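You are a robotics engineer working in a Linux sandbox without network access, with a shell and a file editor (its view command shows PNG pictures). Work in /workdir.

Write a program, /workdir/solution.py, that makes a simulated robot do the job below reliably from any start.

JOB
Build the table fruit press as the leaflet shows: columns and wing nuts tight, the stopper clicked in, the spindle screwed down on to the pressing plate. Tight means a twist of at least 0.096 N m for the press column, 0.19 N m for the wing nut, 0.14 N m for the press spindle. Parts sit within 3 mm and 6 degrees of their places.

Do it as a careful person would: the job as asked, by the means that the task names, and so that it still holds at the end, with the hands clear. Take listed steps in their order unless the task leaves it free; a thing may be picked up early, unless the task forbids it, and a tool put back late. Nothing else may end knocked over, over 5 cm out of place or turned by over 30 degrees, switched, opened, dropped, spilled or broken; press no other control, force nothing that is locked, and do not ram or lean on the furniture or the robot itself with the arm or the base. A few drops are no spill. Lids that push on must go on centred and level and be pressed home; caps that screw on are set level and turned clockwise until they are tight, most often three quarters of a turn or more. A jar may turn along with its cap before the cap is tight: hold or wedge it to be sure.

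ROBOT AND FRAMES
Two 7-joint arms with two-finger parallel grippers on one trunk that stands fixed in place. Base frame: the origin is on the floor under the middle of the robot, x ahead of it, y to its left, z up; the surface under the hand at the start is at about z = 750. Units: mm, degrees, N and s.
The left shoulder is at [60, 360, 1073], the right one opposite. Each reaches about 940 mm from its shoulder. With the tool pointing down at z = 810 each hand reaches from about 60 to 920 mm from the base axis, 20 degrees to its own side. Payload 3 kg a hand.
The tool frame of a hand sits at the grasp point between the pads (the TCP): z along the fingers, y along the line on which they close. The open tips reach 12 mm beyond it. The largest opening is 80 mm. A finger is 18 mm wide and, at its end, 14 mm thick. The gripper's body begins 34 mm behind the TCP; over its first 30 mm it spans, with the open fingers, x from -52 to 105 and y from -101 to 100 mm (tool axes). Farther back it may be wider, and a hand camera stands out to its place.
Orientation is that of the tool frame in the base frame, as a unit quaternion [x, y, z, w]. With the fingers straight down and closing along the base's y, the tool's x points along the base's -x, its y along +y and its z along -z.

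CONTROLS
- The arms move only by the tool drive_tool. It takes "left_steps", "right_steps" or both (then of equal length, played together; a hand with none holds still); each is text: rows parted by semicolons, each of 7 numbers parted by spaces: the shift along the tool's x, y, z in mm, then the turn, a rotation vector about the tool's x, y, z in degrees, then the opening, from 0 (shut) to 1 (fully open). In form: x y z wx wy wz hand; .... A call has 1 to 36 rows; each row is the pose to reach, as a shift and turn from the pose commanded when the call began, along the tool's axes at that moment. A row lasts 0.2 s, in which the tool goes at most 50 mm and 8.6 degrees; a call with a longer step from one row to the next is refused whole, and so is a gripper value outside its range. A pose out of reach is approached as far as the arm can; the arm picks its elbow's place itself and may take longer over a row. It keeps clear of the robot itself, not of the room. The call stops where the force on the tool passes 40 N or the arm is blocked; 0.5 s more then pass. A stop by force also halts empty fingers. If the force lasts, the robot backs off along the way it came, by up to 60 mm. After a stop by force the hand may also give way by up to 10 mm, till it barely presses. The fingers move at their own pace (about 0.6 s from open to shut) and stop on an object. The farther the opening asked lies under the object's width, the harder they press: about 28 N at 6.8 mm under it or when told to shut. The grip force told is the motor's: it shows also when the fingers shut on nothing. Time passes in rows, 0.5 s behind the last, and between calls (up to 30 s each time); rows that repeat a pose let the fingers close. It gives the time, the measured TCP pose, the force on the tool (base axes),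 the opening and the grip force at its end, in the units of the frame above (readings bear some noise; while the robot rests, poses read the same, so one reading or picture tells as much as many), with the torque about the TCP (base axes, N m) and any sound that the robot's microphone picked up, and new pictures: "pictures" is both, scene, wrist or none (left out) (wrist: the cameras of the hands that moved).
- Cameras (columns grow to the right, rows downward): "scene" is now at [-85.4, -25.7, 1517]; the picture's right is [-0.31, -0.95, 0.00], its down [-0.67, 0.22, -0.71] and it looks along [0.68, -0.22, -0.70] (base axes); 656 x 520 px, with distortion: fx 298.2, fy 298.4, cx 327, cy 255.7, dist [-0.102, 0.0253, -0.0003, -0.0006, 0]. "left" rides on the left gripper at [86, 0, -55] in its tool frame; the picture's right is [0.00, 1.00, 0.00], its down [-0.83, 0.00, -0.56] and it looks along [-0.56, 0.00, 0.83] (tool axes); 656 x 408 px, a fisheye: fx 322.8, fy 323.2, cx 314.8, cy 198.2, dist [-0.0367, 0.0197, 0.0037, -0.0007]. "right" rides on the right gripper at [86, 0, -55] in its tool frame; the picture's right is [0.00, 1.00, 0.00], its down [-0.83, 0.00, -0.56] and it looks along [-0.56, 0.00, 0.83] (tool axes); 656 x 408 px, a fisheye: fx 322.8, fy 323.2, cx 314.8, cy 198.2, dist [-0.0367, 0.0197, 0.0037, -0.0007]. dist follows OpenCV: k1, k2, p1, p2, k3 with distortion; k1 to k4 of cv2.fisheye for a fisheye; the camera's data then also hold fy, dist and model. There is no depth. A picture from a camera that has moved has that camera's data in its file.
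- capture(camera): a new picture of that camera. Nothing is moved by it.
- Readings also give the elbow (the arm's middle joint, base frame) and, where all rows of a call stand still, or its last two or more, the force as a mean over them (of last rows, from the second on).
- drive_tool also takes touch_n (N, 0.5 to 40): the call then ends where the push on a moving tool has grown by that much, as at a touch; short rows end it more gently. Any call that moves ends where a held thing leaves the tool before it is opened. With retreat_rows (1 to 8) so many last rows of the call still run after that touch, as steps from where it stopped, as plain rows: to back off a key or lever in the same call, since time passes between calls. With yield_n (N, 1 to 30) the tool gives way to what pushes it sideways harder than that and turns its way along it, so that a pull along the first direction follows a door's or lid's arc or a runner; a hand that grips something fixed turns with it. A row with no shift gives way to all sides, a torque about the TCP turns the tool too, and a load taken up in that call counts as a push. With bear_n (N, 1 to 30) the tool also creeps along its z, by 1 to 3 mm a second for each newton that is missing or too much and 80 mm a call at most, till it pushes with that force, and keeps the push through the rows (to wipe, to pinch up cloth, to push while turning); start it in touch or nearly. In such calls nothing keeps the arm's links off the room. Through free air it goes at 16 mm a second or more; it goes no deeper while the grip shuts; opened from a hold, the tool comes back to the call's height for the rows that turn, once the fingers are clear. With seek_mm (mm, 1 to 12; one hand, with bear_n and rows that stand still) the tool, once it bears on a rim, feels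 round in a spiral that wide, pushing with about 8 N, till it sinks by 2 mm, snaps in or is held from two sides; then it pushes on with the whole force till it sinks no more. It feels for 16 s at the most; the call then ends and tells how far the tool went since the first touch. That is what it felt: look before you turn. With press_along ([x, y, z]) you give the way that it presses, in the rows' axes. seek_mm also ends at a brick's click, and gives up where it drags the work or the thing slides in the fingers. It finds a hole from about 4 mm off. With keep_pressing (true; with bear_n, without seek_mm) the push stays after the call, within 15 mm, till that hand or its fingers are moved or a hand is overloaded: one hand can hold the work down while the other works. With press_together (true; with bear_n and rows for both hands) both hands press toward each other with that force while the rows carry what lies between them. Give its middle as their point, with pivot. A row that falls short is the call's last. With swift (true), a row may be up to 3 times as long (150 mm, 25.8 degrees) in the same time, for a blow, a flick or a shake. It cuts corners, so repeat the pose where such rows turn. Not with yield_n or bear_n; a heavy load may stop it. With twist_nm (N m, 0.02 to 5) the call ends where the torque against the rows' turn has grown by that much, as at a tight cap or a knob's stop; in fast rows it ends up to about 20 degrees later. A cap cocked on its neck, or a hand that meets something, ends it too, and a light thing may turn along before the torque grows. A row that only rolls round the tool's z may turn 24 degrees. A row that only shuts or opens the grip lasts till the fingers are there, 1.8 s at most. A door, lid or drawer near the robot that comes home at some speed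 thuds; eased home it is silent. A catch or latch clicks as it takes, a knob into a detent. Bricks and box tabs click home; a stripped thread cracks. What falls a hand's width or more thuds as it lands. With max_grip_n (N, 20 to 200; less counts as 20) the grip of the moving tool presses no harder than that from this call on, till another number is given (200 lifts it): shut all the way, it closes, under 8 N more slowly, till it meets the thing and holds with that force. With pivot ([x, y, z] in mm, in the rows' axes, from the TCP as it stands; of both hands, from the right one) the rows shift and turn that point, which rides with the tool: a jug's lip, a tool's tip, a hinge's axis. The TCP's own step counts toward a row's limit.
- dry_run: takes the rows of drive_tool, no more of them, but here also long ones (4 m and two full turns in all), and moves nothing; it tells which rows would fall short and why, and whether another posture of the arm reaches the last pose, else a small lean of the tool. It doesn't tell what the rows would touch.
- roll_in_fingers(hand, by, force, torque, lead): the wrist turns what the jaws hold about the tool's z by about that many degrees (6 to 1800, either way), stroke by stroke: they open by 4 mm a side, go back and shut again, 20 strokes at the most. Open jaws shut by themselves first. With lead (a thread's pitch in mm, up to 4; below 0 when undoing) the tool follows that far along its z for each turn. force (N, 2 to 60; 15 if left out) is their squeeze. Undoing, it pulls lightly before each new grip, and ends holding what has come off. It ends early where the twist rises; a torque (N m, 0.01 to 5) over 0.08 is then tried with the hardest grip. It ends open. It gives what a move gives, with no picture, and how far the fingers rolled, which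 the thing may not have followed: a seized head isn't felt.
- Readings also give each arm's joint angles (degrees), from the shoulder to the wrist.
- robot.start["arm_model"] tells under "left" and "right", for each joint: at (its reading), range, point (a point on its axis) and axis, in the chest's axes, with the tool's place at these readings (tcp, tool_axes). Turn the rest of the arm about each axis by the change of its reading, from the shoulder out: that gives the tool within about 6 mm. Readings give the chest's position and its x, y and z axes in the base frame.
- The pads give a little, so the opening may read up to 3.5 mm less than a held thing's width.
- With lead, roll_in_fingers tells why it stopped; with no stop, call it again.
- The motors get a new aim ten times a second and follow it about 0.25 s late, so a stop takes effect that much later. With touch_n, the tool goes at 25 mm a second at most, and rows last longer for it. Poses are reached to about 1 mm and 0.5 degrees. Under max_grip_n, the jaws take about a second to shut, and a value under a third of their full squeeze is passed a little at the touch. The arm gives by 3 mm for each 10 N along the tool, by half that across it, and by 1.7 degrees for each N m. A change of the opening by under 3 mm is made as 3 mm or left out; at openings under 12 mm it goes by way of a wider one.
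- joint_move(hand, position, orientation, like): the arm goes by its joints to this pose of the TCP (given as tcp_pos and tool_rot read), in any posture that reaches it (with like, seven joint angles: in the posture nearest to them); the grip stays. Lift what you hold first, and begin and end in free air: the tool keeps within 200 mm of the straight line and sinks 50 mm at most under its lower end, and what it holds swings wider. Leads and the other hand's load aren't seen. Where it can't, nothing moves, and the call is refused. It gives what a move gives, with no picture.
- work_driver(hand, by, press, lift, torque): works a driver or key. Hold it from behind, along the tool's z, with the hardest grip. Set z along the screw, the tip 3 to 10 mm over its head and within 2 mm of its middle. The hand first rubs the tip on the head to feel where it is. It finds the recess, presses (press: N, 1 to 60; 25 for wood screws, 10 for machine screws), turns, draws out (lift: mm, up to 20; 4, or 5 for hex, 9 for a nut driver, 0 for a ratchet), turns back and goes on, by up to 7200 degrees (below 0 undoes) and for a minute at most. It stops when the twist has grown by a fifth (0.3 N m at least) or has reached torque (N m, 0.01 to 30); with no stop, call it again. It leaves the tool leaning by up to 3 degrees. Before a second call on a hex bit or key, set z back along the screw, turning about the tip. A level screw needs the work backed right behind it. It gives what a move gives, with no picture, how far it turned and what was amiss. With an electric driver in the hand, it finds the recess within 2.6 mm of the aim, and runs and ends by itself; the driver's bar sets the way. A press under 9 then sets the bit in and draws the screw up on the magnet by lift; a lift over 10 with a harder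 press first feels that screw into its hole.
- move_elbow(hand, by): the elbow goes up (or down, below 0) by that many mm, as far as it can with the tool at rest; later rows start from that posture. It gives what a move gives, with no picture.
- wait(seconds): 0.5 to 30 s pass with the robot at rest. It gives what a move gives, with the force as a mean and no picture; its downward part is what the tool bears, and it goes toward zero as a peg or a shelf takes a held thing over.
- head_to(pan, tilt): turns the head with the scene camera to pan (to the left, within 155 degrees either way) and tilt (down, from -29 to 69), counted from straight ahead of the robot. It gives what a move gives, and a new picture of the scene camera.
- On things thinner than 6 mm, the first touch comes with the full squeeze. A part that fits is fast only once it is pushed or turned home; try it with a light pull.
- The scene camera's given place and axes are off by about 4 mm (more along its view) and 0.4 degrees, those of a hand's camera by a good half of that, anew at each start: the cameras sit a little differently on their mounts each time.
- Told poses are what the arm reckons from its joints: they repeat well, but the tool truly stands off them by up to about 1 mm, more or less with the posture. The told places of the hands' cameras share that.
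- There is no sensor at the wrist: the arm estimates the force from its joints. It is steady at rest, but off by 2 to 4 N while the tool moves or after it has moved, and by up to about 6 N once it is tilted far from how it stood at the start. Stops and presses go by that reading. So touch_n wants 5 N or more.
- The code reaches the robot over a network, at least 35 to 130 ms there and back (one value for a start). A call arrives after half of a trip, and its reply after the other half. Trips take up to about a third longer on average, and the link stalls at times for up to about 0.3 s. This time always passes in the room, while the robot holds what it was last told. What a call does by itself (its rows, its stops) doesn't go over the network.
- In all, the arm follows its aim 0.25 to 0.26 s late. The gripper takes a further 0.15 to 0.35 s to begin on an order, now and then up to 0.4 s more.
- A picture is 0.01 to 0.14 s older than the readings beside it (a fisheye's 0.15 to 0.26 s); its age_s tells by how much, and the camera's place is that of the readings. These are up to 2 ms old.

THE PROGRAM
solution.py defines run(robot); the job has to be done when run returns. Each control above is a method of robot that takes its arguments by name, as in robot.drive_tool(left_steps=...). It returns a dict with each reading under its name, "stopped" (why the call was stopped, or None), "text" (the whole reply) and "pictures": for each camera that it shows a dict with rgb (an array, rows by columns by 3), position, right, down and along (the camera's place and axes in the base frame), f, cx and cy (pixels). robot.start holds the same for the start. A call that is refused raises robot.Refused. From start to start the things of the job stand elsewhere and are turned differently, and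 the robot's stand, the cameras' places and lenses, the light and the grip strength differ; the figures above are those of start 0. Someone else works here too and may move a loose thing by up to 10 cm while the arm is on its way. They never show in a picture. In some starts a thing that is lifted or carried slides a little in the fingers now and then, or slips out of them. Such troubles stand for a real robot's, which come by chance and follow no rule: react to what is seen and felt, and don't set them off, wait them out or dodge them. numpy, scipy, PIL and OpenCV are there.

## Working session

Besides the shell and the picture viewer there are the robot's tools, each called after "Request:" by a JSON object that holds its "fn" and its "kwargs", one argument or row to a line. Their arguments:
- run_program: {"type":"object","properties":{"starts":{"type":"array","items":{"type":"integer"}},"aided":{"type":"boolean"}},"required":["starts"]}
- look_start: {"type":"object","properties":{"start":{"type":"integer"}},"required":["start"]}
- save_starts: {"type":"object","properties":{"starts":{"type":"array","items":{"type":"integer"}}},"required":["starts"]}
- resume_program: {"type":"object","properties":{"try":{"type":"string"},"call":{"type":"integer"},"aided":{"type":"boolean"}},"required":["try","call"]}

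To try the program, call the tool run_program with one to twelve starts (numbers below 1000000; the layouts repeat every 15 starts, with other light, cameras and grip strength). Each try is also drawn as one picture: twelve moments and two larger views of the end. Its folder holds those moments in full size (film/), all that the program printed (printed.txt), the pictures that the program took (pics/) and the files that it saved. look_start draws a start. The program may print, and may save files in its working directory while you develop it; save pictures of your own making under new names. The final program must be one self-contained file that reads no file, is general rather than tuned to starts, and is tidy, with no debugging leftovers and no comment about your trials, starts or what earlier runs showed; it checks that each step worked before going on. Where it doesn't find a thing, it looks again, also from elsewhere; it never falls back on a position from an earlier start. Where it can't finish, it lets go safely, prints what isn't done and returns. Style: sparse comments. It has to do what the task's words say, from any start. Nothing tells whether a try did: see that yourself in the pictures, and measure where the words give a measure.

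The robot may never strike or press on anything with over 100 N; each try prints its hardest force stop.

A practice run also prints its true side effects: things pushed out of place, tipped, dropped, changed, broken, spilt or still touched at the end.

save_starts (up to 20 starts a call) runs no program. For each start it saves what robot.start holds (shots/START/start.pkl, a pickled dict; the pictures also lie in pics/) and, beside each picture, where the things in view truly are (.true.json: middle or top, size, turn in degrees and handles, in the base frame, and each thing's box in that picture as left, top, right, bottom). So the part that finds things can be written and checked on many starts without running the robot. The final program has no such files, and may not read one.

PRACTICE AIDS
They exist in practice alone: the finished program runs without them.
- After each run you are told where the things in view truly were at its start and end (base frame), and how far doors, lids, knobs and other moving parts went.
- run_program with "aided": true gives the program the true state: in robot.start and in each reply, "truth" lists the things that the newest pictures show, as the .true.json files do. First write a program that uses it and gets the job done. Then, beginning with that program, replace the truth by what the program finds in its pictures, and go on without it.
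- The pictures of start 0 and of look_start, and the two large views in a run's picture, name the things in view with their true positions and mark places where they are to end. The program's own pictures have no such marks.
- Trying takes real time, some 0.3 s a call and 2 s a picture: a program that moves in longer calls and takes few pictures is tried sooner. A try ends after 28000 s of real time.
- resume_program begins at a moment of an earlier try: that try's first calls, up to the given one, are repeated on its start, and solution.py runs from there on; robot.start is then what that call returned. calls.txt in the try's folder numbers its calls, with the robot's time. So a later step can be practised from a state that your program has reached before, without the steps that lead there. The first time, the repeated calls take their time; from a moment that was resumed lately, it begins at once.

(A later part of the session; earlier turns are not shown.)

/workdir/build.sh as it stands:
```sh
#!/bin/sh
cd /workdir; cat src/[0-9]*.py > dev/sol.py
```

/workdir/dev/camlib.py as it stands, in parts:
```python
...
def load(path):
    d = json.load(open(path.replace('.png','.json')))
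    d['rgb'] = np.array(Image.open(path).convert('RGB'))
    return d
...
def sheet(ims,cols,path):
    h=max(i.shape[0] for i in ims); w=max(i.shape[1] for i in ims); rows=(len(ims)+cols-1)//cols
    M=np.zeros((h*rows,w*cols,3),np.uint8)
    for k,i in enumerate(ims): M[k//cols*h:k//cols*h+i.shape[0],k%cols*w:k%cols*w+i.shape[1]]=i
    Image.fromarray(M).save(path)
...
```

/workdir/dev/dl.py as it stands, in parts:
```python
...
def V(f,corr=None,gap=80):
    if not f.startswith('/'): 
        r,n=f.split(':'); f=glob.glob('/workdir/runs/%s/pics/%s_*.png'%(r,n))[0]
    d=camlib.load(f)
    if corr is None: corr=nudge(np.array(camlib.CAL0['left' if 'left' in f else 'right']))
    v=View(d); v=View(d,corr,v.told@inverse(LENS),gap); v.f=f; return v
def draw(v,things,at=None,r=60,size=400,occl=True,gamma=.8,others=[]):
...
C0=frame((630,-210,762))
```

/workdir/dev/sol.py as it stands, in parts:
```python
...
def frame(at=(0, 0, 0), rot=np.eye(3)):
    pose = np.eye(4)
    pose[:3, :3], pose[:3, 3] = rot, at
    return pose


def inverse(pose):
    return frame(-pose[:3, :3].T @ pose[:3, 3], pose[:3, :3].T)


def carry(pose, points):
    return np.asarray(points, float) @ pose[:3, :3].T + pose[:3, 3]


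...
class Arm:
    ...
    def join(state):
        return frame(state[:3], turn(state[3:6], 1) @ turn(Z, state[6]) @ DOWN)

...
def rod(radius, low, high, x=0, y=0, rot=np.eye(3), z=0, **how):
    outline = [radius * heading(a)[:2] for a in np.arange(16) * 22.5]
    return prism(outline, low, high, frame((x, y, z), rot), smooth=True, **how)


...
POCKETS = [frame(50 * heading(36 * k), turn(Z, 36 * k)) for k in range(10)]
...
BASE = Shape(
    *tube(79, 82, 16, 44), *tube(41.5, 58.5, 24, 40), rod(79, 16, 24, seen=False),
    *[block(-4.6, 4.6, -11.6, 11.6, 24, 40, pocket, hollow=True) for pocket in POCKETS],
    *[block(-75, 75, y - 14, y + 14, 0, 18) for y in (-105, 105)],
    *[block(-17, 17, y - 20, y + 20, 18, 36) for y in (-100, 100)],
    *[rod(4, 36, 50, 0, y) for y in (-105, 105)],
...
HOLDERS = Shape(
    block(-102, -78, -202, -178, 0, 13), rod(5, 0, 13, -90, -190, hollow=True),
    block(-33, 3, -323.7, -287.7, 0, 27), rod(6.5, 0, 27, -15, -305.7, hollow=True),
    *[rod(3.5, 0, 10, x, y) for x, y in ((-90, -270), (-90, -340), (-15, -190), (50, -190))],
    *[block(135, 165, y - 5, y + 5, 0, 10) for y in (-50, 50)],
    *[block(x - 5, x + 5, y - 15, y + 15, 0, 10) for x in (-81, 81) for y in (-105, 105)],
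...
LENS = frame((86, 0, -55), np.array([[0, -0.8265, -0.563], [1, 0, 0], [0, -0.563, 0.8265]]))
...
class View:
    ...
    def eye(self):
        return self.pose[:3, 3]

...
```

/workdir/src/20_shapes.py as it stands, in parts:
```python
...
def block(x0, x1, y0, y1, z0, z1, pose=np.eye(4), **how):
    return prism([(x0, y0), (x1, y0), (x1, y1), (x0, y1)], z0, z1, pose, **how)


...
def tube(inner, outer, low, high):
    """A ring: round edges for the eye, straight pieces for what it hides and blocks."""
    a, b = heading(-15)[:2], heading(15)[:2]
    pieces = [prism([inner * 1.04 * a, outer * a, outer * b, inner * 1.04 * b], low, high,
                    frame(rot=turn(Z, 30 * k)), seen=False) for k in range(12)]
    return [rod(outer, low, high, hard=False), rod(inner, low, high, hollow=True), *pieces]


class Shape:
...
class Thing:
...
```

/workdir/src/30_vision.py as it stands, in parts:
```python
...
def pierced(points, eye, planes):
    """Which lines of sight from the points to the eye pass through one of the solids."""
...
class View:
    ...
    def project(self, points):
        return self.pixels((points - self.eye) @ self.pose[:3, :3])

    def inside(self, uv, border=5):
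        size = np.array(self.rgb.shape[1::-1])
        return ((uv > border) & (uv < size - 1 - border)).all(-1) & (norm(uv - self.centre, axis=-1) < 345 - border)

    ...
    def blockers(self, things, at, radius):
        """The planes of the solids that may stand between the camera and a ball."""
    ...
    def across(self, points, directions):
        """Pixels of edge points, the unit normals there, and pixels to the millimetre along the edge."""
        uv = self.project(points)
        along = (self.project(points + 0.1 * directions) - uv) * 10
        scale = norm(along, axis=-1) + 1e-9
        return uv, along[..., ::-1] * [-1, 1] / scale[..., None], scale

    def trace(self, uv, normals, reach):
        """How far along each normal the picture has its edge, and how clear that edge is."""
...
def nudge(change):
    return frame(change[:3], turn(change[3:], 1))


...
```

```bash
cd /workdir && cat dev/camlib.py && ls runs && ls runs/003_start0/pics | grep png | tr '\n' ' ' && cat dev/expC_body.py
```

```text
import numpy as np, cv2, json
from PIL import Image
def load(path):
    d = json.load(open(path.replace('.png','.json')))
    d['rgb'] = np.array(Image.open(path).convert('RGB'))
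    return d
class Cam:
    def __init__(s, d):
        if isinstance(d,str): d = load(d)
        s.d=d; s.rgb=d['rgb']; s.p=np.array(d['position'],float)
        M=np.array([d['right'],d['down'],d['along']],float).T
        u,_,vt=np.linalg.svd(M); s.R=u@vt
        s.K=np.array([[d['f'],0,d['cx']],[0,d['fy'],d['cy']],[0,0,1.]]); s.D=np.array(d['dist'],float); s.fish=d['model']=='fisheye'
    def proj(s,P):
        P=np.asarray(P,float); Q=(P-s.p)@s.R
        x,y,z=Q[...,0],Q[...,1],Q[...,2]
        if s.fish:
            r=np.hypot(x,y)+1e-12; t=np.arctan2(r,z); k=s.D; t2=t*t
            td=t*(1+t2*(k[0]+t2*(k[1]+t2*(k[2]+t2*k[3]))))
            a,b=x/r*td,y/r*td
        else:
            x,y=x/z,y/z; r2=x*x+y*y; k=s.D
            f=1+r2*(k[0]+r2*(k[1]+r2*k[4]))
            a=x*f+2*k[2]*x*y+k[3]*(r2+2*x*x); b=y*f+k[2]*(r2+2*y*y)+2*k[3]*x*y
        return np.stack([a*s.K[0,0]+s.K[0,2], b*s.K[1,1]+s.K[1,2]],-1)
    def ray(s,uv):
        uv=np.asarray(uv,float); sh=uv.shape[:-1]; u=uv.reshape(-1,1,2)
        if s.fish:
            a=(u[:,0,0]-s.K[0,2])/s.K[0,0]; b=(u[:,0,1]-s.K[1,2])/s.K[1,1]; td=np.hypot(a,b)+1e-12; t=td.copy(); k=s.D
            for _ in range(8):
                t2=t*t; t=td/(1+t2*(k[0]+t2*(k[1]+t2*(k[2]+t2*k[3]))))
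            v=np.stack([a/td*np.sin(t),b/td*np.sin(t),np.cos(t)],-1)
        else:
            n=cv2.undistortPoints(u,s.K,s.D)[:,0]; v=np.c_[n,np.ones(len(n))]; v/=np.linalg.norm(v,axis=1)[:,None]
        return (v@s.R.T).reshape(*sh,3)
    def hit(s,uv,z):
        v=s.ray(uv); return s.p+v*((z-s.p[2])/v[...,2])[...,None]
    def plane(s,o,ex,ey,w,h,res):
        X,Y=np.meshgrid((np.arange(int(w/res))-(int(w/res)-1)/2)*res,(np.arange(int(h/res))-(int(h/res)-1)/2)*res)
        P=np.array(o,float)+X[...,None]*np.array(ex,float)+Y[...,None]*np.array(ey,float)
        uv=s.proj(P).astype(np.float32)
        return cv2.remap(s.rgb,uv[...,0],uv[...,1],cv2.INTER_CUBIC)
    def top(s,o,w,h,res):
        return s.plane(o,[0,-1,0],[-1,0,0],w,h,res)
def tri(obs):
    A=np.zeros((3,3));b=np.zeros(3)
    for c,uv in obs:
        v=c.ray(uv); M=np.eye(3)-np.outer(v,v); A+=M;b+=M@c.p
    P=np.linalg.solve(A,b)
    return P,[np.round(c.proj(P)-uv,1) for c,uv in obs]
def grid(im,o,res,step=10,lab=2):
    # top view: right=-y, down=-x
    im=im.copy(); h,w=im.shape[:2]
    for x in range(int((o[0]-h*res/2)//step+1)*step,int(o[0]+h*res/2),step):
        v=int(round((o[0]-x)/res+(h-1)/2)); cv2.line(im,(0,v),(8,v),(0,255,255),1)
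        if x%(step*lab)==0: cv2.putText(im,str(x),(10,v+4),0,0.4,(0,255,255),1)
    for y in range(int((o[1]-w*res/2)//step+1)*step,int(o[1]+w*res/2),step):
        u=int(round((o[1]-y)/res+(w-1)/2)); cv2.line(im,(u,0),(u,8),(0,255,255),1)
        if y%(step*lab)==0: cv2.putText(im,str(y),(u-14,20),0,0.4,(0,255,255),1)
    return im
def sheet(ims,cols,path):
    h=max(i.shape[0] for i in ims); w=max(i.shape[1] for i in ims); rows=(len(ims)+cols-1)//cols
    M=np.zeros((h*rows,w*cols,3),np.uint8)
    for k,i in enumerate(ims): M[k//cols*h:k//cols*h+i.shape[0],k%cols*w:k%cols*w+i.shape[1]]=i
    Image.fromarray(M).save(path)
from scipy.spatial.transform import Rotation as Rot
CAL0={'right':[0.56,-2.51,-0.72,-0.16,0.42,-0.12],'left':[-2.77,0.63,5.42,-0.62,-0.53,0.2]}
def cam0(f):
    c=Cam(f); x=np.array(CAL0['left' if 'left' in f else 'right'])
    c.p=c.p+c.R@x[:3]; c.R=c.R@Rot.from_rotvec(x[3:],degrees=True).as_matrix(); return c
def ruled(c,o,ex,ey,w,h,res,step=5,gain=1.2):
    im=np.clip(c.plane(o,ex,ey,w,h,res)*gain,0,255).astype(np.uint8); H,W=im.shape[:2]
    for a in range(-int(w/2)//step*step,int(w/2)+1,step):
        for b in range(-int(h/2)//step*step,int(h/2)+1,step):
            u,v=int(round(a/res+(W-1)/2)),int(round(b/res+(H-1)/2))
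            if a%(2*step)==0 and b%(2*step)==0: cv2.circle(im,(u,v),2 if a==0 and b==0 else 1,(0,255,255) if a and b else (255,0,255),-1)
        if a%(2*step)==0: cv2.putText(im,str(a),(u-8,12),0,.38,(0,255,255))
    for b in range(-int(h/2)//step*step,int(h/2)+1,step):
        if b%(2*step)==0: cv2.putText(im,str(b),(2,int(b/res+H/2)+4),0,.38,(0,255,255))
    return im
002_start0
003_start0
004_start0
005_start0
006_start0
007_start0
008_start0
009_start0
009_start15
010_start0
010_start1
010_start11
010_start12
010_start13
010_start15
010_start2
010_start3
010_start5
010_start6
010_start7
010_start9
011_start105
011_start120
011_start135
011_start15
011_start150
011_start30
011_start45
011_start60
011_start75
011_start90
000_left.png 000_right.png 000_scene.png 002_right.png 004_right.png 005_right.png 007_right.png 011_right.png 012_right.png 013_right.png 017_right.png 021_right.png 025_right.png 029_right.png 033_right.png 037_right.png 039_right.png 040_right.png 044_right.png 046_right.png 047_right.png 051_right.png 055_right.png 059_left.png 061_left.png 062_left.png 066_left.png 067_left.png 071_left.png 
np.set_printoptions(suppress=True,precision=2,linewidth=200)
import time
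T0=time.time()
def show(A,tag):
    std=('time','left_','right_','chest','head pan','left joints','right joints','stops so')
    ex=[l[:150] for l in A.reply['text'].split('\n') if not l.startswith(std)]
    s=A.split(A.pose)
    print(tag,int(time.time()-T0),A.reply['time'],s[:3],'yaw %.1f'%s[6],'gap',A.gap,A.reply[A.side+'_gripper_force'],'F',A.force,'Tz',A.reply[A.side+'_ft_torque'][2],ex)
def truth(A,*names):
    for t in A.reply.get('truth',[]):
        if any(n in t['name'] for n in names): print('   ',t['name'],t['centre'],t['yaw'],t['tilt'],t['foot_top_z'])
C=np.array([630,-210,0.])
def hop(R,goal,z,**kw):
    return R.move(at_height(R.aim,max(z,R.aim[2,3])),at_height(goal,max(z,goal[2,3])),goal,**kw)
def column(R,col,st,V):
    hop(R,upright([*col,875],100),960,opening=36); R.move(upright([*col,859],100),step=20,degrees=8)
    R.fingers(0,pictures='wrist',max_grip_n=200)
    top=R.azimuth(np.array([*st,0]))+195
    g=upright([*st,914],top); hop(R,g,925); R.settle(g,[0,0,60]); R.feel(-24*Z,pictures='wrist'); show(R,'col touch')
    if R.pose[2,3]>904: R.bear(8,seek_mm=3); show(R,'seek')
    n=3 if V%2 else 5
    for k in range(n):
        R.roll(300,opening=0,wait=3*(k>0),**({'max_grip_n':20} if V%4==0 else {})); show(R,'tw')
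        R.fingers(25); R.roll(-300); R.shift(-Z*(1 if k<3 else 0),rest=0) if k<3 else 0
    R.fingers(25,max_grip_n=200)
    R.tighten(500,.2,1.25); show(R,'tight')
    if V==3:
        for tq in (.4,.7): R.tighten(40,tq,1.25); show(R,'hard')
def slats(R,V):
    slots=[(x,y) for y in (-22,24,70,116,162) for x in (552,608)]
    for k,(sx,sy) in enumerate(slots):
      try:
        th=[0,36,-36,72,-72,108,-108,144,-144,180][k]
        yaw={0:90,36:-54,-36:54,72:-18,-72:18,108:18,-108:-18,144:54,-144:-54,180:90}[th]
        yaw={36:126,-36:54,144:54,-144:126}.get(th,yaw)
        hop(R,upright([sx,sy,848],90),975,opening=22); R.settle(upright([sx,sy,848],90),within=.5)
        R.fingers(0,pictures='wrist'); show(R,'slat grip')
        g=upright(C+50*heading(th)+890*Z,yaw)
        hop(R,g,975); R.settle(g,[0,0,82]); R.robot.capture(camera='right')
        R.feel(-26*Z); show(R,'touch')
        if R.pose[2,3]>873: R.bear(8,seek_mm=3); show(R,'seek')
        R.fingers(18)
      except Dropped: show(R,'DROP'); R.robot.capture(camera='right'); R.fingers(22)
    R.shift(90*Z,pictures='wrist'); truth(R,'slat')
def plate(R,V):
    hop(R,upright([792,-420,848],45),990,opening=48); R.fingers(0,pictures='wrist')
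    g=upright(C+966*Z,45); hop(R,g,1030); R.settle(g,[0,0,86]); R.robot.capture(camera='right')
    R.feel(-100*Z,step=5,pictures='wrist'); show(R,'plate'); R.fingers(40)
def bar(R,V):
    g=upright([780,-210,789],90); hop(R,g,1000,opening=48); R.settle(g); R.fingers(0,pictures='wrist')
    g=upright(C+947*Z,90); hop(R,g,965); R.settle(g); R.robot.capture(camera='right'); R.feel(-42*Z,pictures='wrist'); show(R,'bar'); truth(R,'bar','column')
    if R.pose[2,3]>920: R.bear(8,seek_mm=3); show(R,'seek')
    R.fingers(44)
def nut(R,V):
    g=upright([706,-578,775.5],90); hop(R,g,990,opening=32); R.settle(g); R.fingers(0,pictures='wrist'); show(R,'nut')
    g=upright(C+[0,-105,944],135); hop(R,g,960); R.settle(g); R.robot.capture(camera='right'); R.feel(-22*Z,step=3,pictures='wrist'); show(R,'nut touch')
    if R.pose[2,3]>936: R.bear(8,seek_mm=3); show(R,'seek')
    R.aim=upright([*R.aim[:2,3],R.aim[2,3]],135)@np.eye(4) if 0 else R.aim
    for k in range(14):
        ok=R.roll(180,opening=0,wait=3*(k>0),twist_nm=.35 if V%2 else .5,rate=15 if k>4 else 23); show(R,'tw')
        if not ok: break
        R.fingers(45); R.roll(-180); R.shift(-.62*Z,rest=0,**({'pictures':'wrist'} if k%2 else {}))
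    R.robot.wait(seconds=.5); R.robot.capture(camera='right')
    for k in range(3 if V<2 else 10): R.roll(5,rate=2.5,wait=0); show(R,'slow')
    R.robot.capture(camera='right'); R.fingers(45); R.shift(40*Z,pictures='wrist')
def spindle(R,V):
    s=heading(-42); p=np.array([491.8,-548.4,777.5])+s*24; g=frame(p,turn(Z,138)@turn(Y,47)@DOWN)
    hop(R,g@frame(-50*Z),1000,opening=24); R.move(g,step=20,degrees=8); R.settle(g); R.fingers(0,pictures='wrist'); show(R,'spindle')
    g=frame([607,-515.7,840],turn(Y,-45)@DOWN); hop(R,g,900); R.settle(g,[30,0,30]); R.feel(-32*Z,pictures='wrist'); show(R,'holder')
    if R.pose[2,3]>828: R.bear(8,seek_mm=4); show(R,'seek')
    R.fingers(30); R.move(R.aim@frame(-50*Z),pictures='wrist')
    g=upright([615,-515.7,838],90); hop(R,g,900,opening=32); R.settle(g); R.fingers(0,pictures='wrist'); show(R,'regrip')
    g=upright(C+996*Z,140); hop(R,g,1010); R.settle(g,[0,0,75]); R.robot.capture(camera='right'); R.feel(-30*Z,pictures='wrist'); show(R,'sp touch')
    if R.pose[2,3]>982: R.bear(8,seek_mm=3); show(R,'seek')
    for k in range(12):
        ok=R.roll(180,sink=2 if k<6 else 1,opening=0,wait=3*(k>0),twist_nm=.35 if V%2 else .5,rate=15 if k>3 else 23); show(R,'tw')
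        if not ok: break
        R.fingers(32); a=R.aim; b=a@frame(rot=turn(Z,-180))
        R.move(moved(a,20*Z),moved(a,22*Z),moved(b,22*Z),b,degrees=23,pictures='wrist')
    for k in range(3 if V<2 else 10): R.roll(5,rate=2.5); show(R,'slow')
    R.fingers(32); R.shift(40*Z,pictures='wrist')
def run(robot):
    L,R=Arm(robot,'left'),Arm(robot,'right')
    V=int(robot.start['pictures']['scene']['f']*10)%4; print('V',V)
    L.move(upright([450,450,1100],0))
    for g in (upright([950,-200,800],0),upright([630,-210,900],-130),frame([880,-160,790],turn(Z,90)@DOWN)):
        ps=R.steps(R.aim,[g],300,80); print(robot.dry_run(**R.rows(ps,[80]*len(ps))))
    for f,a in ((column,([615,-400],[630,-315])),(column,([680,-400],[630,-105])),(slats,()),(plate,()),(bar,()),(nut,()),(spindle,())):
        try: f(R,*a,V)
        except Dropped: show(R,'DROP'); robot.capture(camera='right'); R.fingers(40)
        except robot.Refused as e: print('REFUSED',e); R.fingers(40)
    print('\n'*60)
```

View /workdir/start0/pics/000_scene.png

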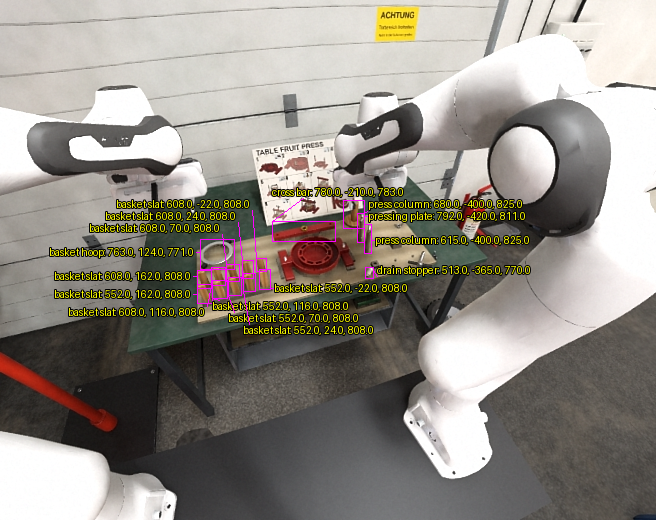

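```bash
cd /workdir && sh build.sh && cat > dev/t1.py <<'E'
from dl import *
import pickle
print([ (t['name'],t.get('centre'),t.get('size'),t.get('yaw'),t.get('tilt')) for t in json.load(open('/workdir/shots/0/pics/000_scene.true.json'))][:30] if 1 else 0)
T=[Thing('b',BASE,C0),Thing('h',HOLDERS,C0)]
ims=[]
for n in ['003_start0:013','003_start0:017','004_start0:022']:
    v=V(n)
    ims.append(draw(v,T,carry(C0,[0,-70,20]),90,640,gamma=.7))
    ims.append(draw(v,[],carry(C0,[0,-70,20]),90,640,gamma=.7))
sheet(ims[::2]+ims[1::2],3,'/workdir/v.png')
E
python dev/t1.py; ls runs/004_start0/pics | grep png | tr '\n' ' '
```

```text
000_left.png 000_right.png 000_scene.png 002_left.png 005_left.png 008_left.png 010_left.png 013_left.png 019_right.png 021_right.png 022_right.png 023_right.png 025_right.png 026_right.png 028_right.png 031_left.png 033_left.png 034_left.png 035_left.png 037_left.png 038_left.png 040_left.png Traceback (most recent call last):
  File "/workdir/dev/t1.py", line 3, in <module>
    print([ (t['name'],t.get('centre'),t.get('size'),t.get('yaw'),t.get('tilt')) for t in json.load(open('/workdir/shots/0/pics/000_scene.true.json'))][:30] if 1 else 0)
             ~^^^^^^^^
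TypeError: string indices must be integers, not 'str'
```

```bash
cd /workdir && head -c 1500 shots/0/pics/000_scene.true.json; echo; sed -i '3d' dev/t1.py; python dev/t1.py
```

```text
{"time_s": 0.0, "things": [{"name": "basket slat", "centre": [552.0, 162.0, 808.0], "size": [9.0, 23.0, 85.0], "yaw": 0.0, "tilt": 0, "foot_top_z": [766.0, 851.0], "box": [197, 284, 212, 303]}, {"name": "basket slat", "centre": [552.0, 116.0, 808.0], "size": [9.0, 23.0, 85.0], "yaw": 0.0, "tilt": 0, "foot_top_z": [766.0, 851.0], "box": [212, 280, 227, 298]}, {"name": "basket slat", "centre": [552.0, 70.0, 808.0], "size": [9.0, 23.0, 85.0], "yaw": 0.0, "tilt": 0, "foot_top_z": [766.0, 851.0], "box": [228, 277, 241, 295]}, {"name": "basket slat", "centre": [552.0, 24.0, 808.0], "size": [9.0, 23.0, 85.0], "yaw": 0.0, "tilt": 0, "foot_top_z": [766.0, 851.0], "box": [243, 273, 255, 291]}, {"name": "basket slat", "centre": [552.0, -22.0, 808.0], "size": [9.0, 23.0, 85.0], "yaw": 0.0, "tilt": 0, "foot_top_z": [766.0, 851.0], "box": [259, 269, 270, 289]}, {"name": "basket slat", "centre": [608.0, 162.0, 808.0], "size": [9.0, 23.0, 85.0], "yaw": 0.0, "tilt": 0, "foot_top_z": [766.0, 851.0], "box": [197, 270, 211, 288]}, {"name": "basket slat", "centre": [608.0, 116.0, 808.0], "size": [9.0, 23.0, 85.0], "yaw": 0.0, "tilt": 0, "foot_top_z": [766.0, 851.0], "box": [211, 267, 225, 285]}, {"name": "basket slat", "centre": [608.0, 70.0, 808.0], "size": [9.0, 23.0, 85.0], "yaw": 0.0, "tilt": 0, "foot_top_z": [766.0, 851.0], "box": [226, 264, 239, 281]}, {"name": "basket slat", "centre": [608.0, 24.0, 808.0], "size": [9.0, 23.0, 85.0], "yaw": 0.0, "tilt": 0, "foot_top_z": [766.0, 851.0], "box
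```

View /workdir/v.png

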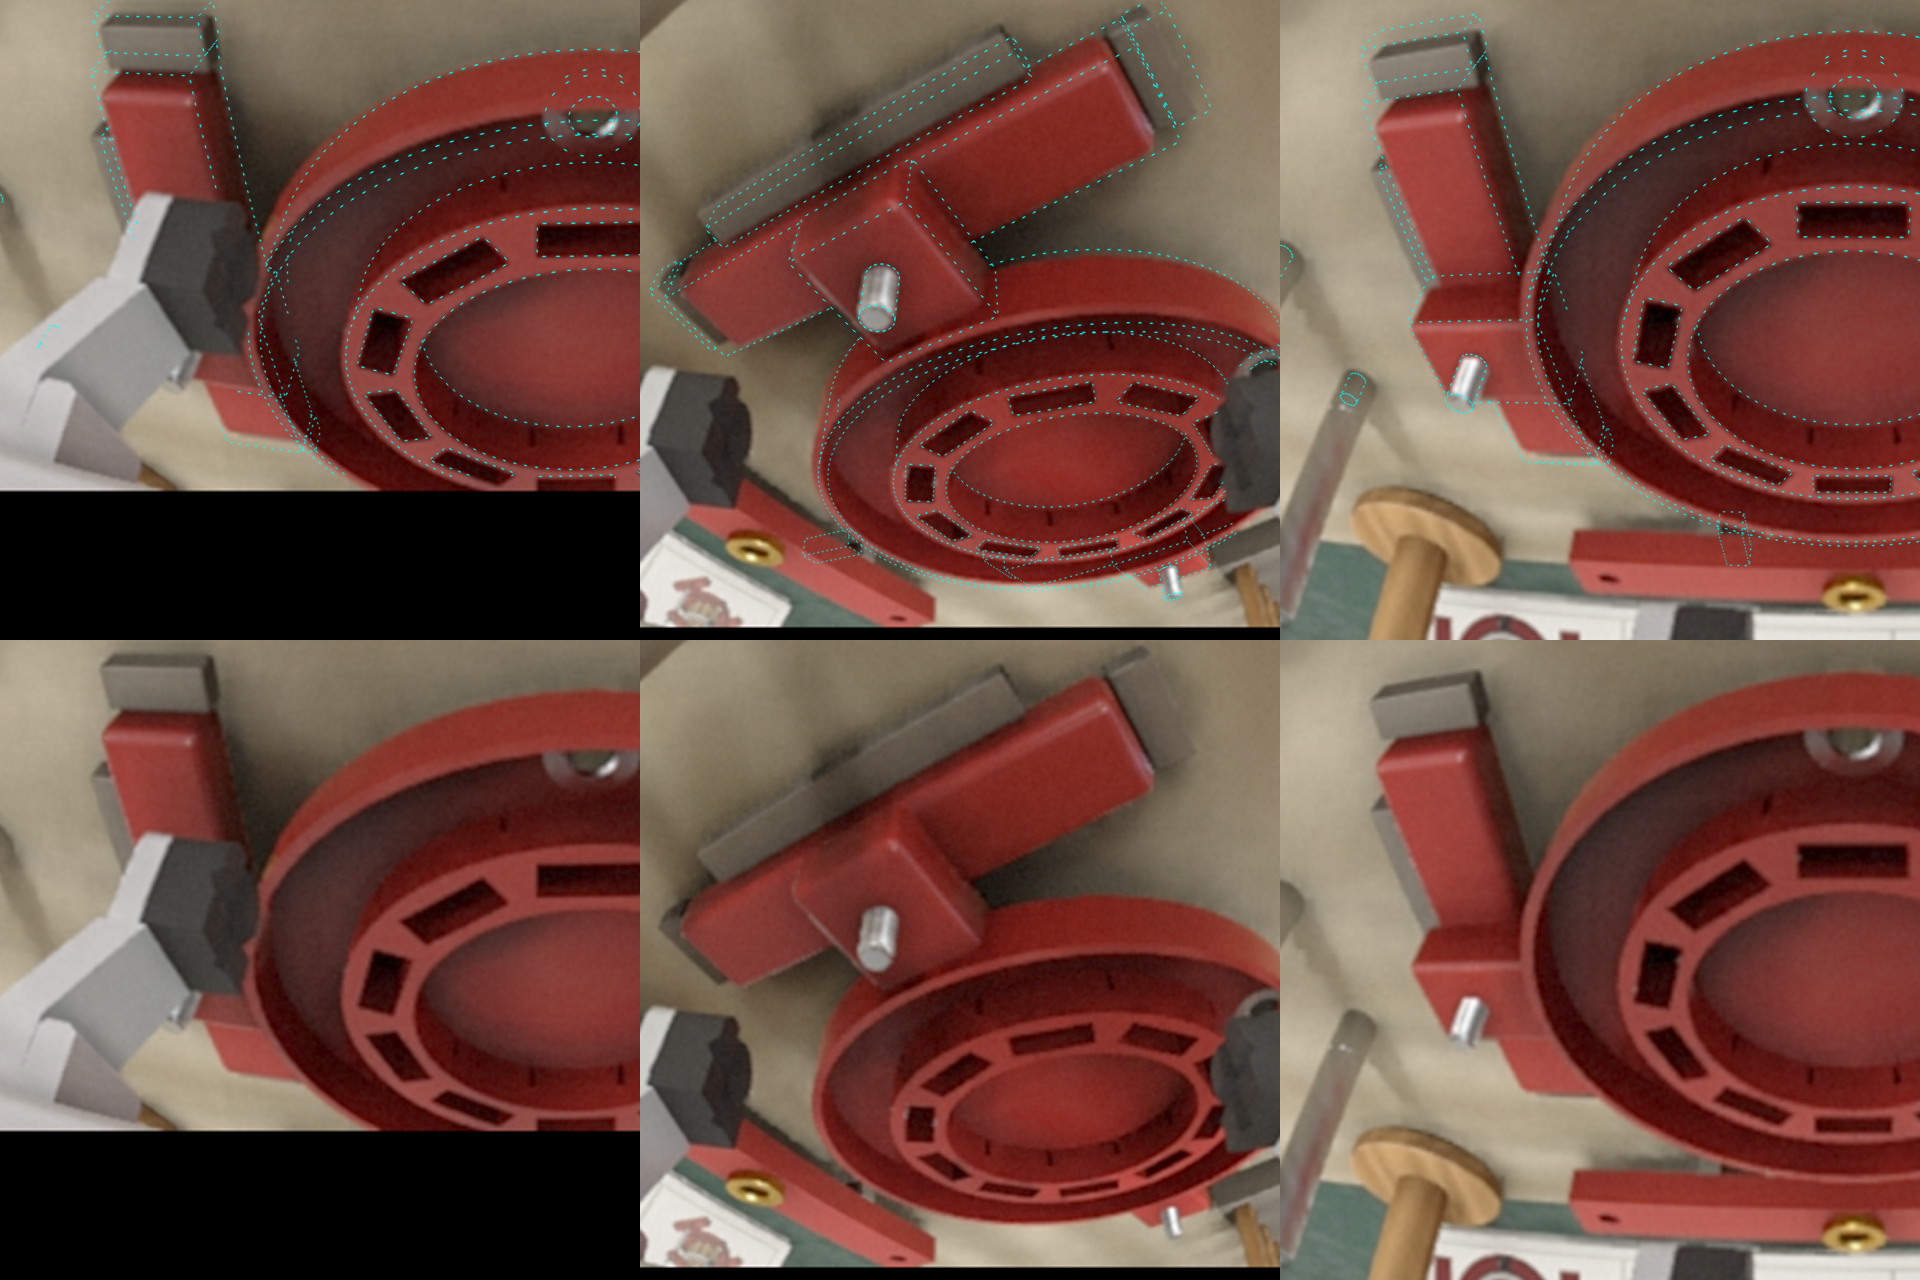

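```bash
cd /workdir && cat > dev/dimfit.py <<'E'
from dl import *
def vis(v,shape,pose,others):
    e=shape.edges; eye=carry(inverse(pose),v.eye); s=eye-e[:,:3]
    one,two=(s*e[:,6:9]).sum(1)>0,(s*e[:,9:12]).sum(1)>0
    k=(one!=two)|(one&(e[:,12]>0)); P=carry(pose,e[:,:3]); k&=v.inside(v.project(P))
    b=v.blockers(others,carry(pose,shape.middle),shape.radius)
    k[k]=~pierced(P[k],v.eye,np.r_[shape.planes@inverse(pose),b]); return np.where(k)[0]
def dimfit(build,p,groups,others=[],sig=2,reaches=(5,4,3,3,2,2,2,2),spread=None):
    """groups: list of [pose, views, spread6]"""
    names=list(p); x0=np.array([p[n] for n in names],float); x=x0.copy(); n=len(x); G=len(groups)
    ch=np.zeros((G,6)); pri=np.r_[np.ones(n)/sig**2,np.concatenate([1/np.maximum(g[2],1e-4)**2 for g in groups])]
    for reach in reaches:
        S=build(**dict(zip(names,x))); D=[]
        for i in range(n):
            for eps in (1e-3,-1e-3):
                y=x.copy(); y[i]+=eps; e=build(**dict(zip(names,y))).edges
                if len(e)==len(S.edges) and abs(e[:,:3]-S.edges[:,:3]).max()<.1: break
            else: e=S.edges
            D.append((e[:,:3]-S.edges[:,:3])/eps)
        Js,rs,ws=[],[],[]
        for gi,(pose0,views,_) in enumerate(groups):
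            piv=frame(carry(pose0,S.middle)); pose=piv@nudge(ch[gi])@inverse(piv)@pose0
            for v in views:
                k=vis(v,S,pose,others)
                if not len(k): continue
                P=carry(pose,S.edges[k,:3]); T=S.edges[k,3:6]@pose[:3,:3].T
                uv,N,sc=v.across(P,T); off,cl=v.trace(uv,N,reach)
                pull=np.stack([((v.project(P+.1*a)-uv)*N).sum(1)*10 for a in np.eye(3)],1)
                J=np.zeros((len(k),n+6*G))
                for i in range(n): J[:,i]=((D[i][k]@pose[:3,:3].T)*pull).sum(1)
                J[:,n+6*gi:n+6*gi+3]=pull; J[:,n+6*gi+3:n+6*gi+6]=np.radians(np.cross(P-piv[:3,3]-ch[gi,:3],pull))
                Js.append(J); rs.append(off); ws.append(cl*np.minimum(S.edges[k,13]*sc/5,1))
        J,r,w=map(np.concatenate,(Js,rs,ws)); st=np.zeros(n+6*G); cur=np.r_[x-x0,ch.ravel()]
        for _ in range(5):
            t=w/(1+((r-J@st)/(.3*reach))**2)**2; H=J.T*t@J+np.diag(pri); st=np.linalg.solve(H,J.T*t@r-pri*cur)
        x+=st[:n]; ch+=st[n:].reshape(G,6)
    sd=np.sqrt(np.diag(np.linalg.inv(H)))[:n]*.5
    print(' '.join('%s=%.2f(%.2f)'%(a,b,c) for a,b,c in zip(names,x,sd))); print(ch)
    poses=[]
    for gi,(pose0,_,_) in enumerate(groups):
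        piv=frame(carry(pose0,S.middle)); poses.append(piv@nudge(ch[gi])@inverse(piv)@pose0)
    return build(**dict(zip(names,x))),poses
E
cat > dev/t2.py <<'E'
from dimfit import *
def base(ti,to,tl,th,ri,ro,fl,pw,pl,fx,fy,fh,px,p0,p1,ph,sr,sh,dr,dh,dx,sy):
    return Shape(
    *tube(ti, to, tl, th), *tube(ri, ro, fl, 40), rod(ti, tl, fl, seen=False),
    *[block(-pw, pw, -pl, pl, 24, 40, pocket, hollow=True) for pocket in POCKETS],
    *[block(-fx, fx, y - fy, y + fy, 0, fh) for y in (-105, 105)],
    block(-px, px, p0, p1, fh, ph),block(-px, px, -p1, -p0, fh, ph),
    *[rod(sr, ph, sh, 0, y) for y in (-sy, sy)],
    rod(dr, fl-2, fl+.3, dx), rod(dh, fl-2, fl+.3, dx, hollow=True))
vs=[V('003_start0:%03d'%n) for n in (11,12,13,17,21,25)]+[V('004_start0:%03d'%n) for n in (19,21,22,23,25,26,28)]
p=dict(ti=79,to=81.5,tl=18,th=42,ri=41.5,ro=58.5,fl=24,pw=4.6,pl=11.6,fx=72,fy=12,fh=18,px=16,p0=81,p1=118,ph=36,sr=4,sh=50,dr=10,dh=5,dx=-70.5,sy=105)
B,(pose,)=dimfit(base,p,[[C0,vs,np.array([1,1,.01,.01,.01,1])]])
def hold(sx0,sx1,sy,sh,bx,by0,by1,hx,hy,hw,hh,hr,gx,gy,gw,gh,gr,pr,ph):
    return Shape(block(hx-hw, hx+hw, hy-hw, hy+hw, 0, hh), rod(hr, 0, hh, hx, hy, hollow=True),
    block(gx-gw, gx+gw, gy-gw, gy+gw, 0, gh), rod(gr, 0, gh, gx, gy, hollow=True),
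    *[block(*x, y - sy, y + sy, 0, sh) for x in ((sx0,sx1),(-sx1,-sx0)) for y in (-105, 105)],
    block(-bx, bx, by0, by1, 0, sh),block(-bx, bx, -by1, -by0, 0, sh),
    *[rod(pr, 0, ph, x, y) for x, y in ((-90, -270), (-90, -340))])
vs+=[V('003_start0:%03d'%n) for n in (29,33,37,39,40,51,55)]
H,_=dimfit(hold,dict(sx0=73,sx1=82,sy=13,sh=10,bx=50,by0=119,by1=129,hx=-90,hy=-190,hw=12,hh=13,hr=5,gx=-15,gy=-305.7,gw=18,gh=27,gr=6.5,pr=3.5,ph=10),[[C0,vs,np.zeros(6)]],[Thing('b',B,pose)])
T=[Thing('b',B,pose),Thing('h',H,C0)]
ims=[]
for n in ['003_start0:013','003_start0:017','004_start0:022']:
    v=V(n)
    ims.append(draw(v,T,carry(C0,[0,-70,20]),90,640,gamma=.7))
for n in ['003_start0:029','003_start0:037','003_start0:051']:
    v=V(n)
    ims.append(draw(v,T,carry(C0,[-50,-260,20]),110,640,gamma=.7))
sheet(ims,3,'/workdir/v.png')
E
time python dev/t2.py
```

```text
ti=81.82(0.01) to=81.82(0.01) tl=15.70(0.10) th=40.25(0.02) ri=41.91(0.01) ro=59.65(0.01) fl=24.42(0.04) pw=4.58(0.01) pl=11.60(0.02) fx=69.68(0.04) fy=13.44(0.02) fh=17.58(0.04) px=15.36(0.02) p0=84.01(0.04) p1=121.21(0.04) ph=35.22(0.05) sr=3.76(0.03) sh=49.33(0.09) dr=10.09(0.04) dh=5.61(0.05) dx=-71.05(0.04) sy=105.03(0.05)
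[[ 0.13  0.19  0.03  0.01 -0.01  0.25]]
sx0=70.89(0.03) sx1=83.20(0.03) sy=14.68(0.03) sh=8.75(0.03) bx=49.46(0.05) by0=121.21(0.03) by1=132.80(0.03) hx=-89.02(0.04) hy=-190.36(0.04) hw=12.18(0.03) hh=12.27(0.06) hr=4.96(0.06) gx=-13.61(0.06) gy=-304.45(0.06) gw=18.60(0.04) gh=25.74(0.07) gr=6.09(0.14) pr=3.61(0.05) ph=7.86(0.09)
[[ 0.  0.  0.  0. -0.  0.]]
real	0m23.655s
user	0m28.700s
sys	0m0.489s
```

View /workdir/v.png

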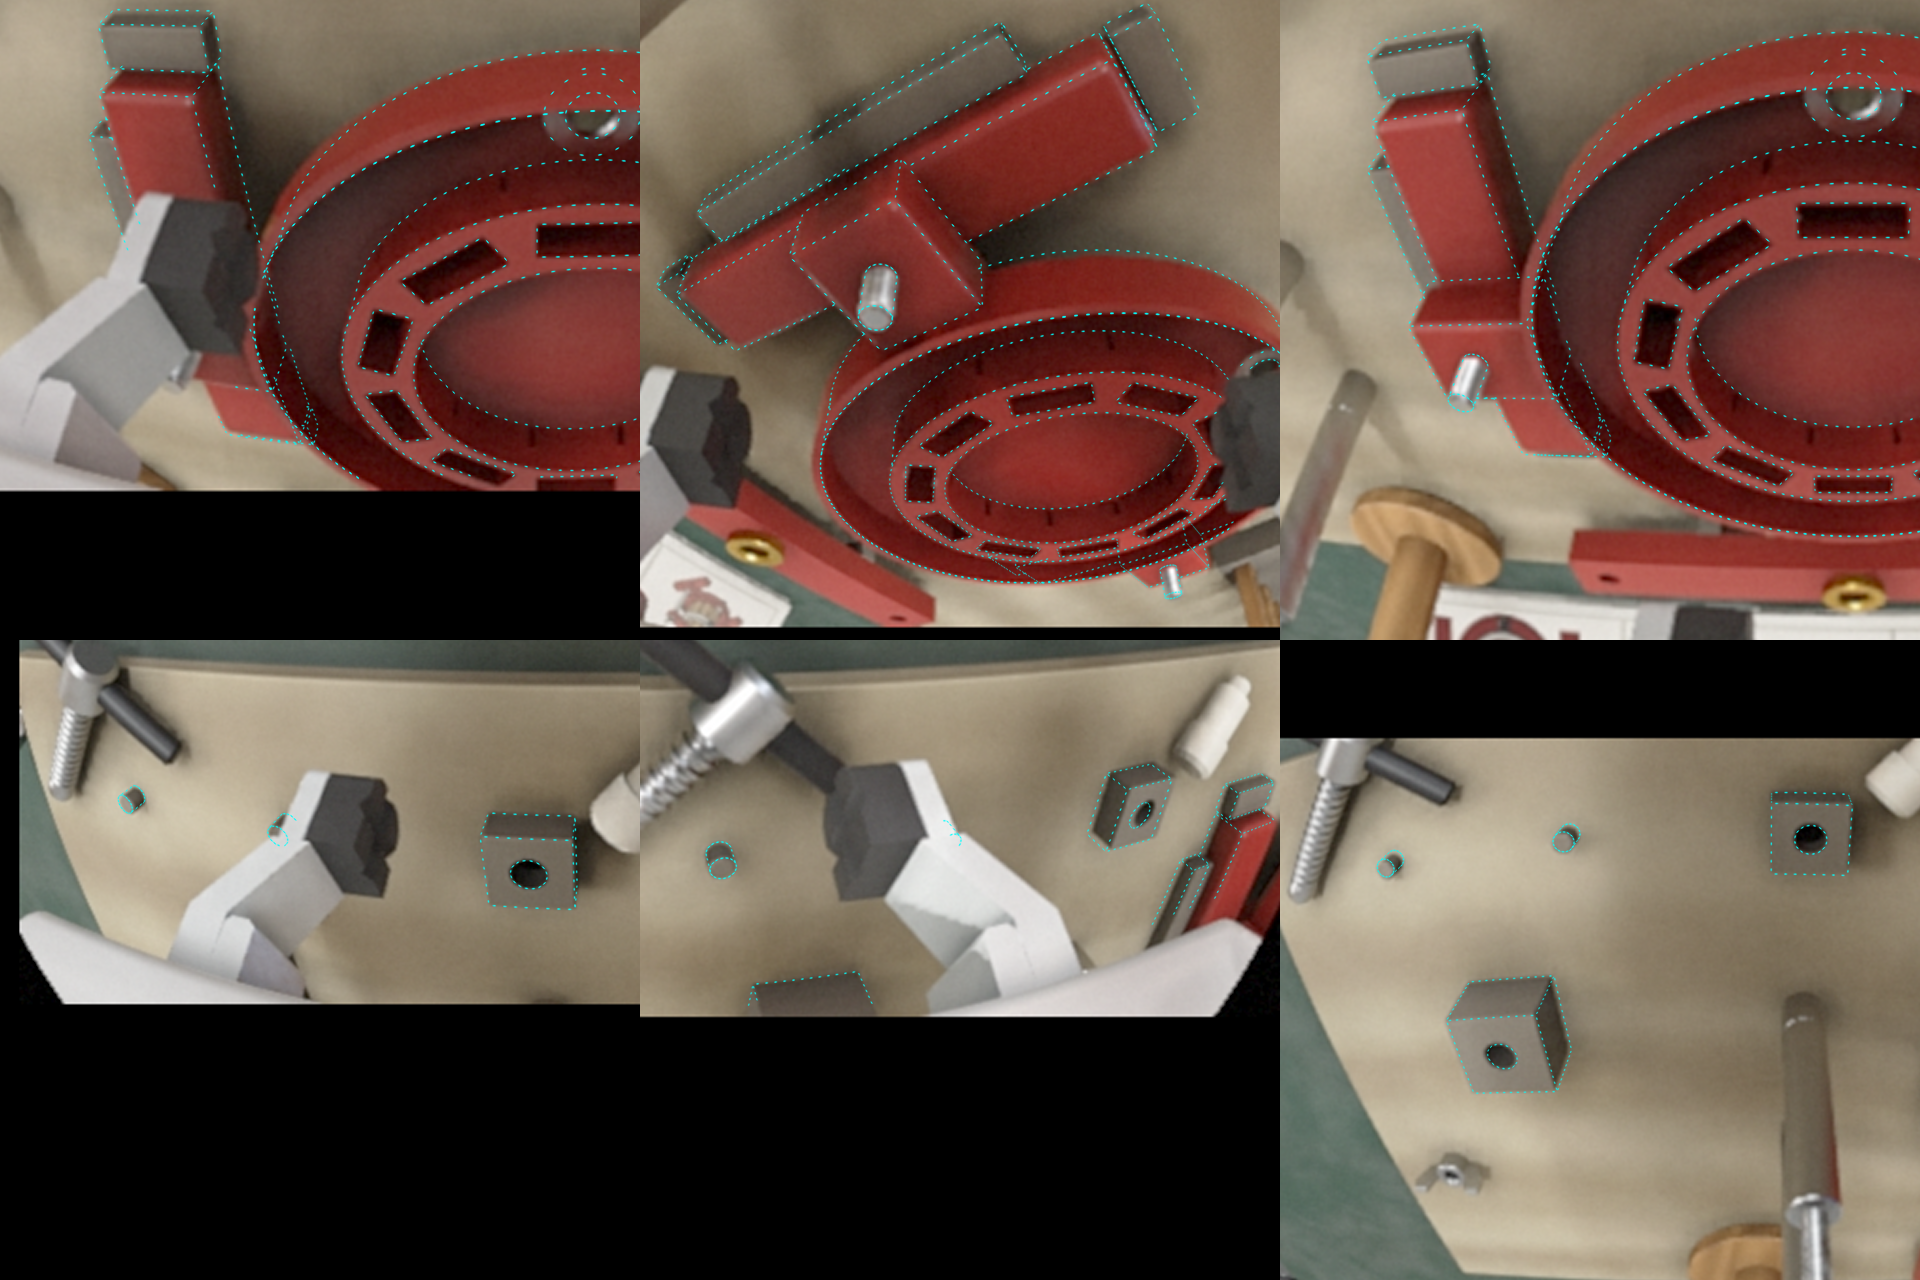

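```bash
cd /workdir && python - <<'E'
import json
for t in json.load(open('/workdir/shots/0/pics/000_scene.true.json'))['things']:
    if 'slat' not in t['name']: print(t)
E
cat > dev/t3.py <<'E'
from dimfit import *
ims=[]
for n in (44,46,47,51): ims.append(draw(V('003_start0:%03d'%n),[],[706,-578,770],26,470,gamma=.9))
for n in (37,39,40): ims.append(draw(V('003_start0:%03d'%n),[],[519,-632,758],26,470,gamma=.9))
ims.append(draw(V('010_start0:070'),[],[706,-578,770],26,470,gamma=.9))
for n in ('010_start0:073','010_start0:077'):
    v=V(n); ims.append(draw(v,[],carry(v.told@inverse(LENS),[0,0,5]),26,470,gamma=.9))
for n in ('010_start15:111','010_start15:113'):
    ims.append(draw(V(n),[],None,26,292,gamma=.9))
sheet(ims,4,'/workdir/v.png')
E
python dev/t3.py
```

```text
{'name': 'basket hoop', 'centre': [763.0, 124.0, 771.0], 'size': [121.0, 156.0, 19.0], 'yaw': -133.0, 'tilt': 0, 'foot_top_z': [762.0, 781.0], 'box': [200, 239, 234, 269]}
{'name': 'pressing plate', 'centre': [792.0, -420.0, 811.0], 'size': [81.0, 81.0, 99.0], 'yaw': -8.0, 'tilt': 0, 'foot_top_z': [762.0, 861.0], 'box': [343, 200, 364, 228]}
{'name': 'cross bar', 'centre': [780.0, -210.0, 783.0], 'size': [240.0, 30.0, 22.0], 'yaw': -90.0, 'tilt': 0, 'foot_top_z': [772.0, 794.0], 'box': [272, 221, 335, 241]}
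{'name': 'drain stopper', 'centre': [513.0, -365.0, 770.0], 'size': [18.0, 18.0, 39.0], 'yaw': -148.0, 'tilt': 85, 'foot_top_z': [758.0, 783.0], 'box': [365, 267, 373, 278]}
{'name': 'press column', 'centre': [615.0, -400.0, 825.0], 'size': [16.0, 16.0, 127.0], 'yaw': -90.0, 'tilt': 0, 'foot_top_z': [762.0, 889.0], 'box': [364, 224, 371, 253]}
{'name': 'press column', 'centre': [680.0, -400.0, 825.0], 'size': [16.0, 16.0, 127.0], 'yaw': -90.0, 'tilt': 0, 'foot_top_z': [762.0, 889.0], 'box': [357, 213, 364, 242]}
```

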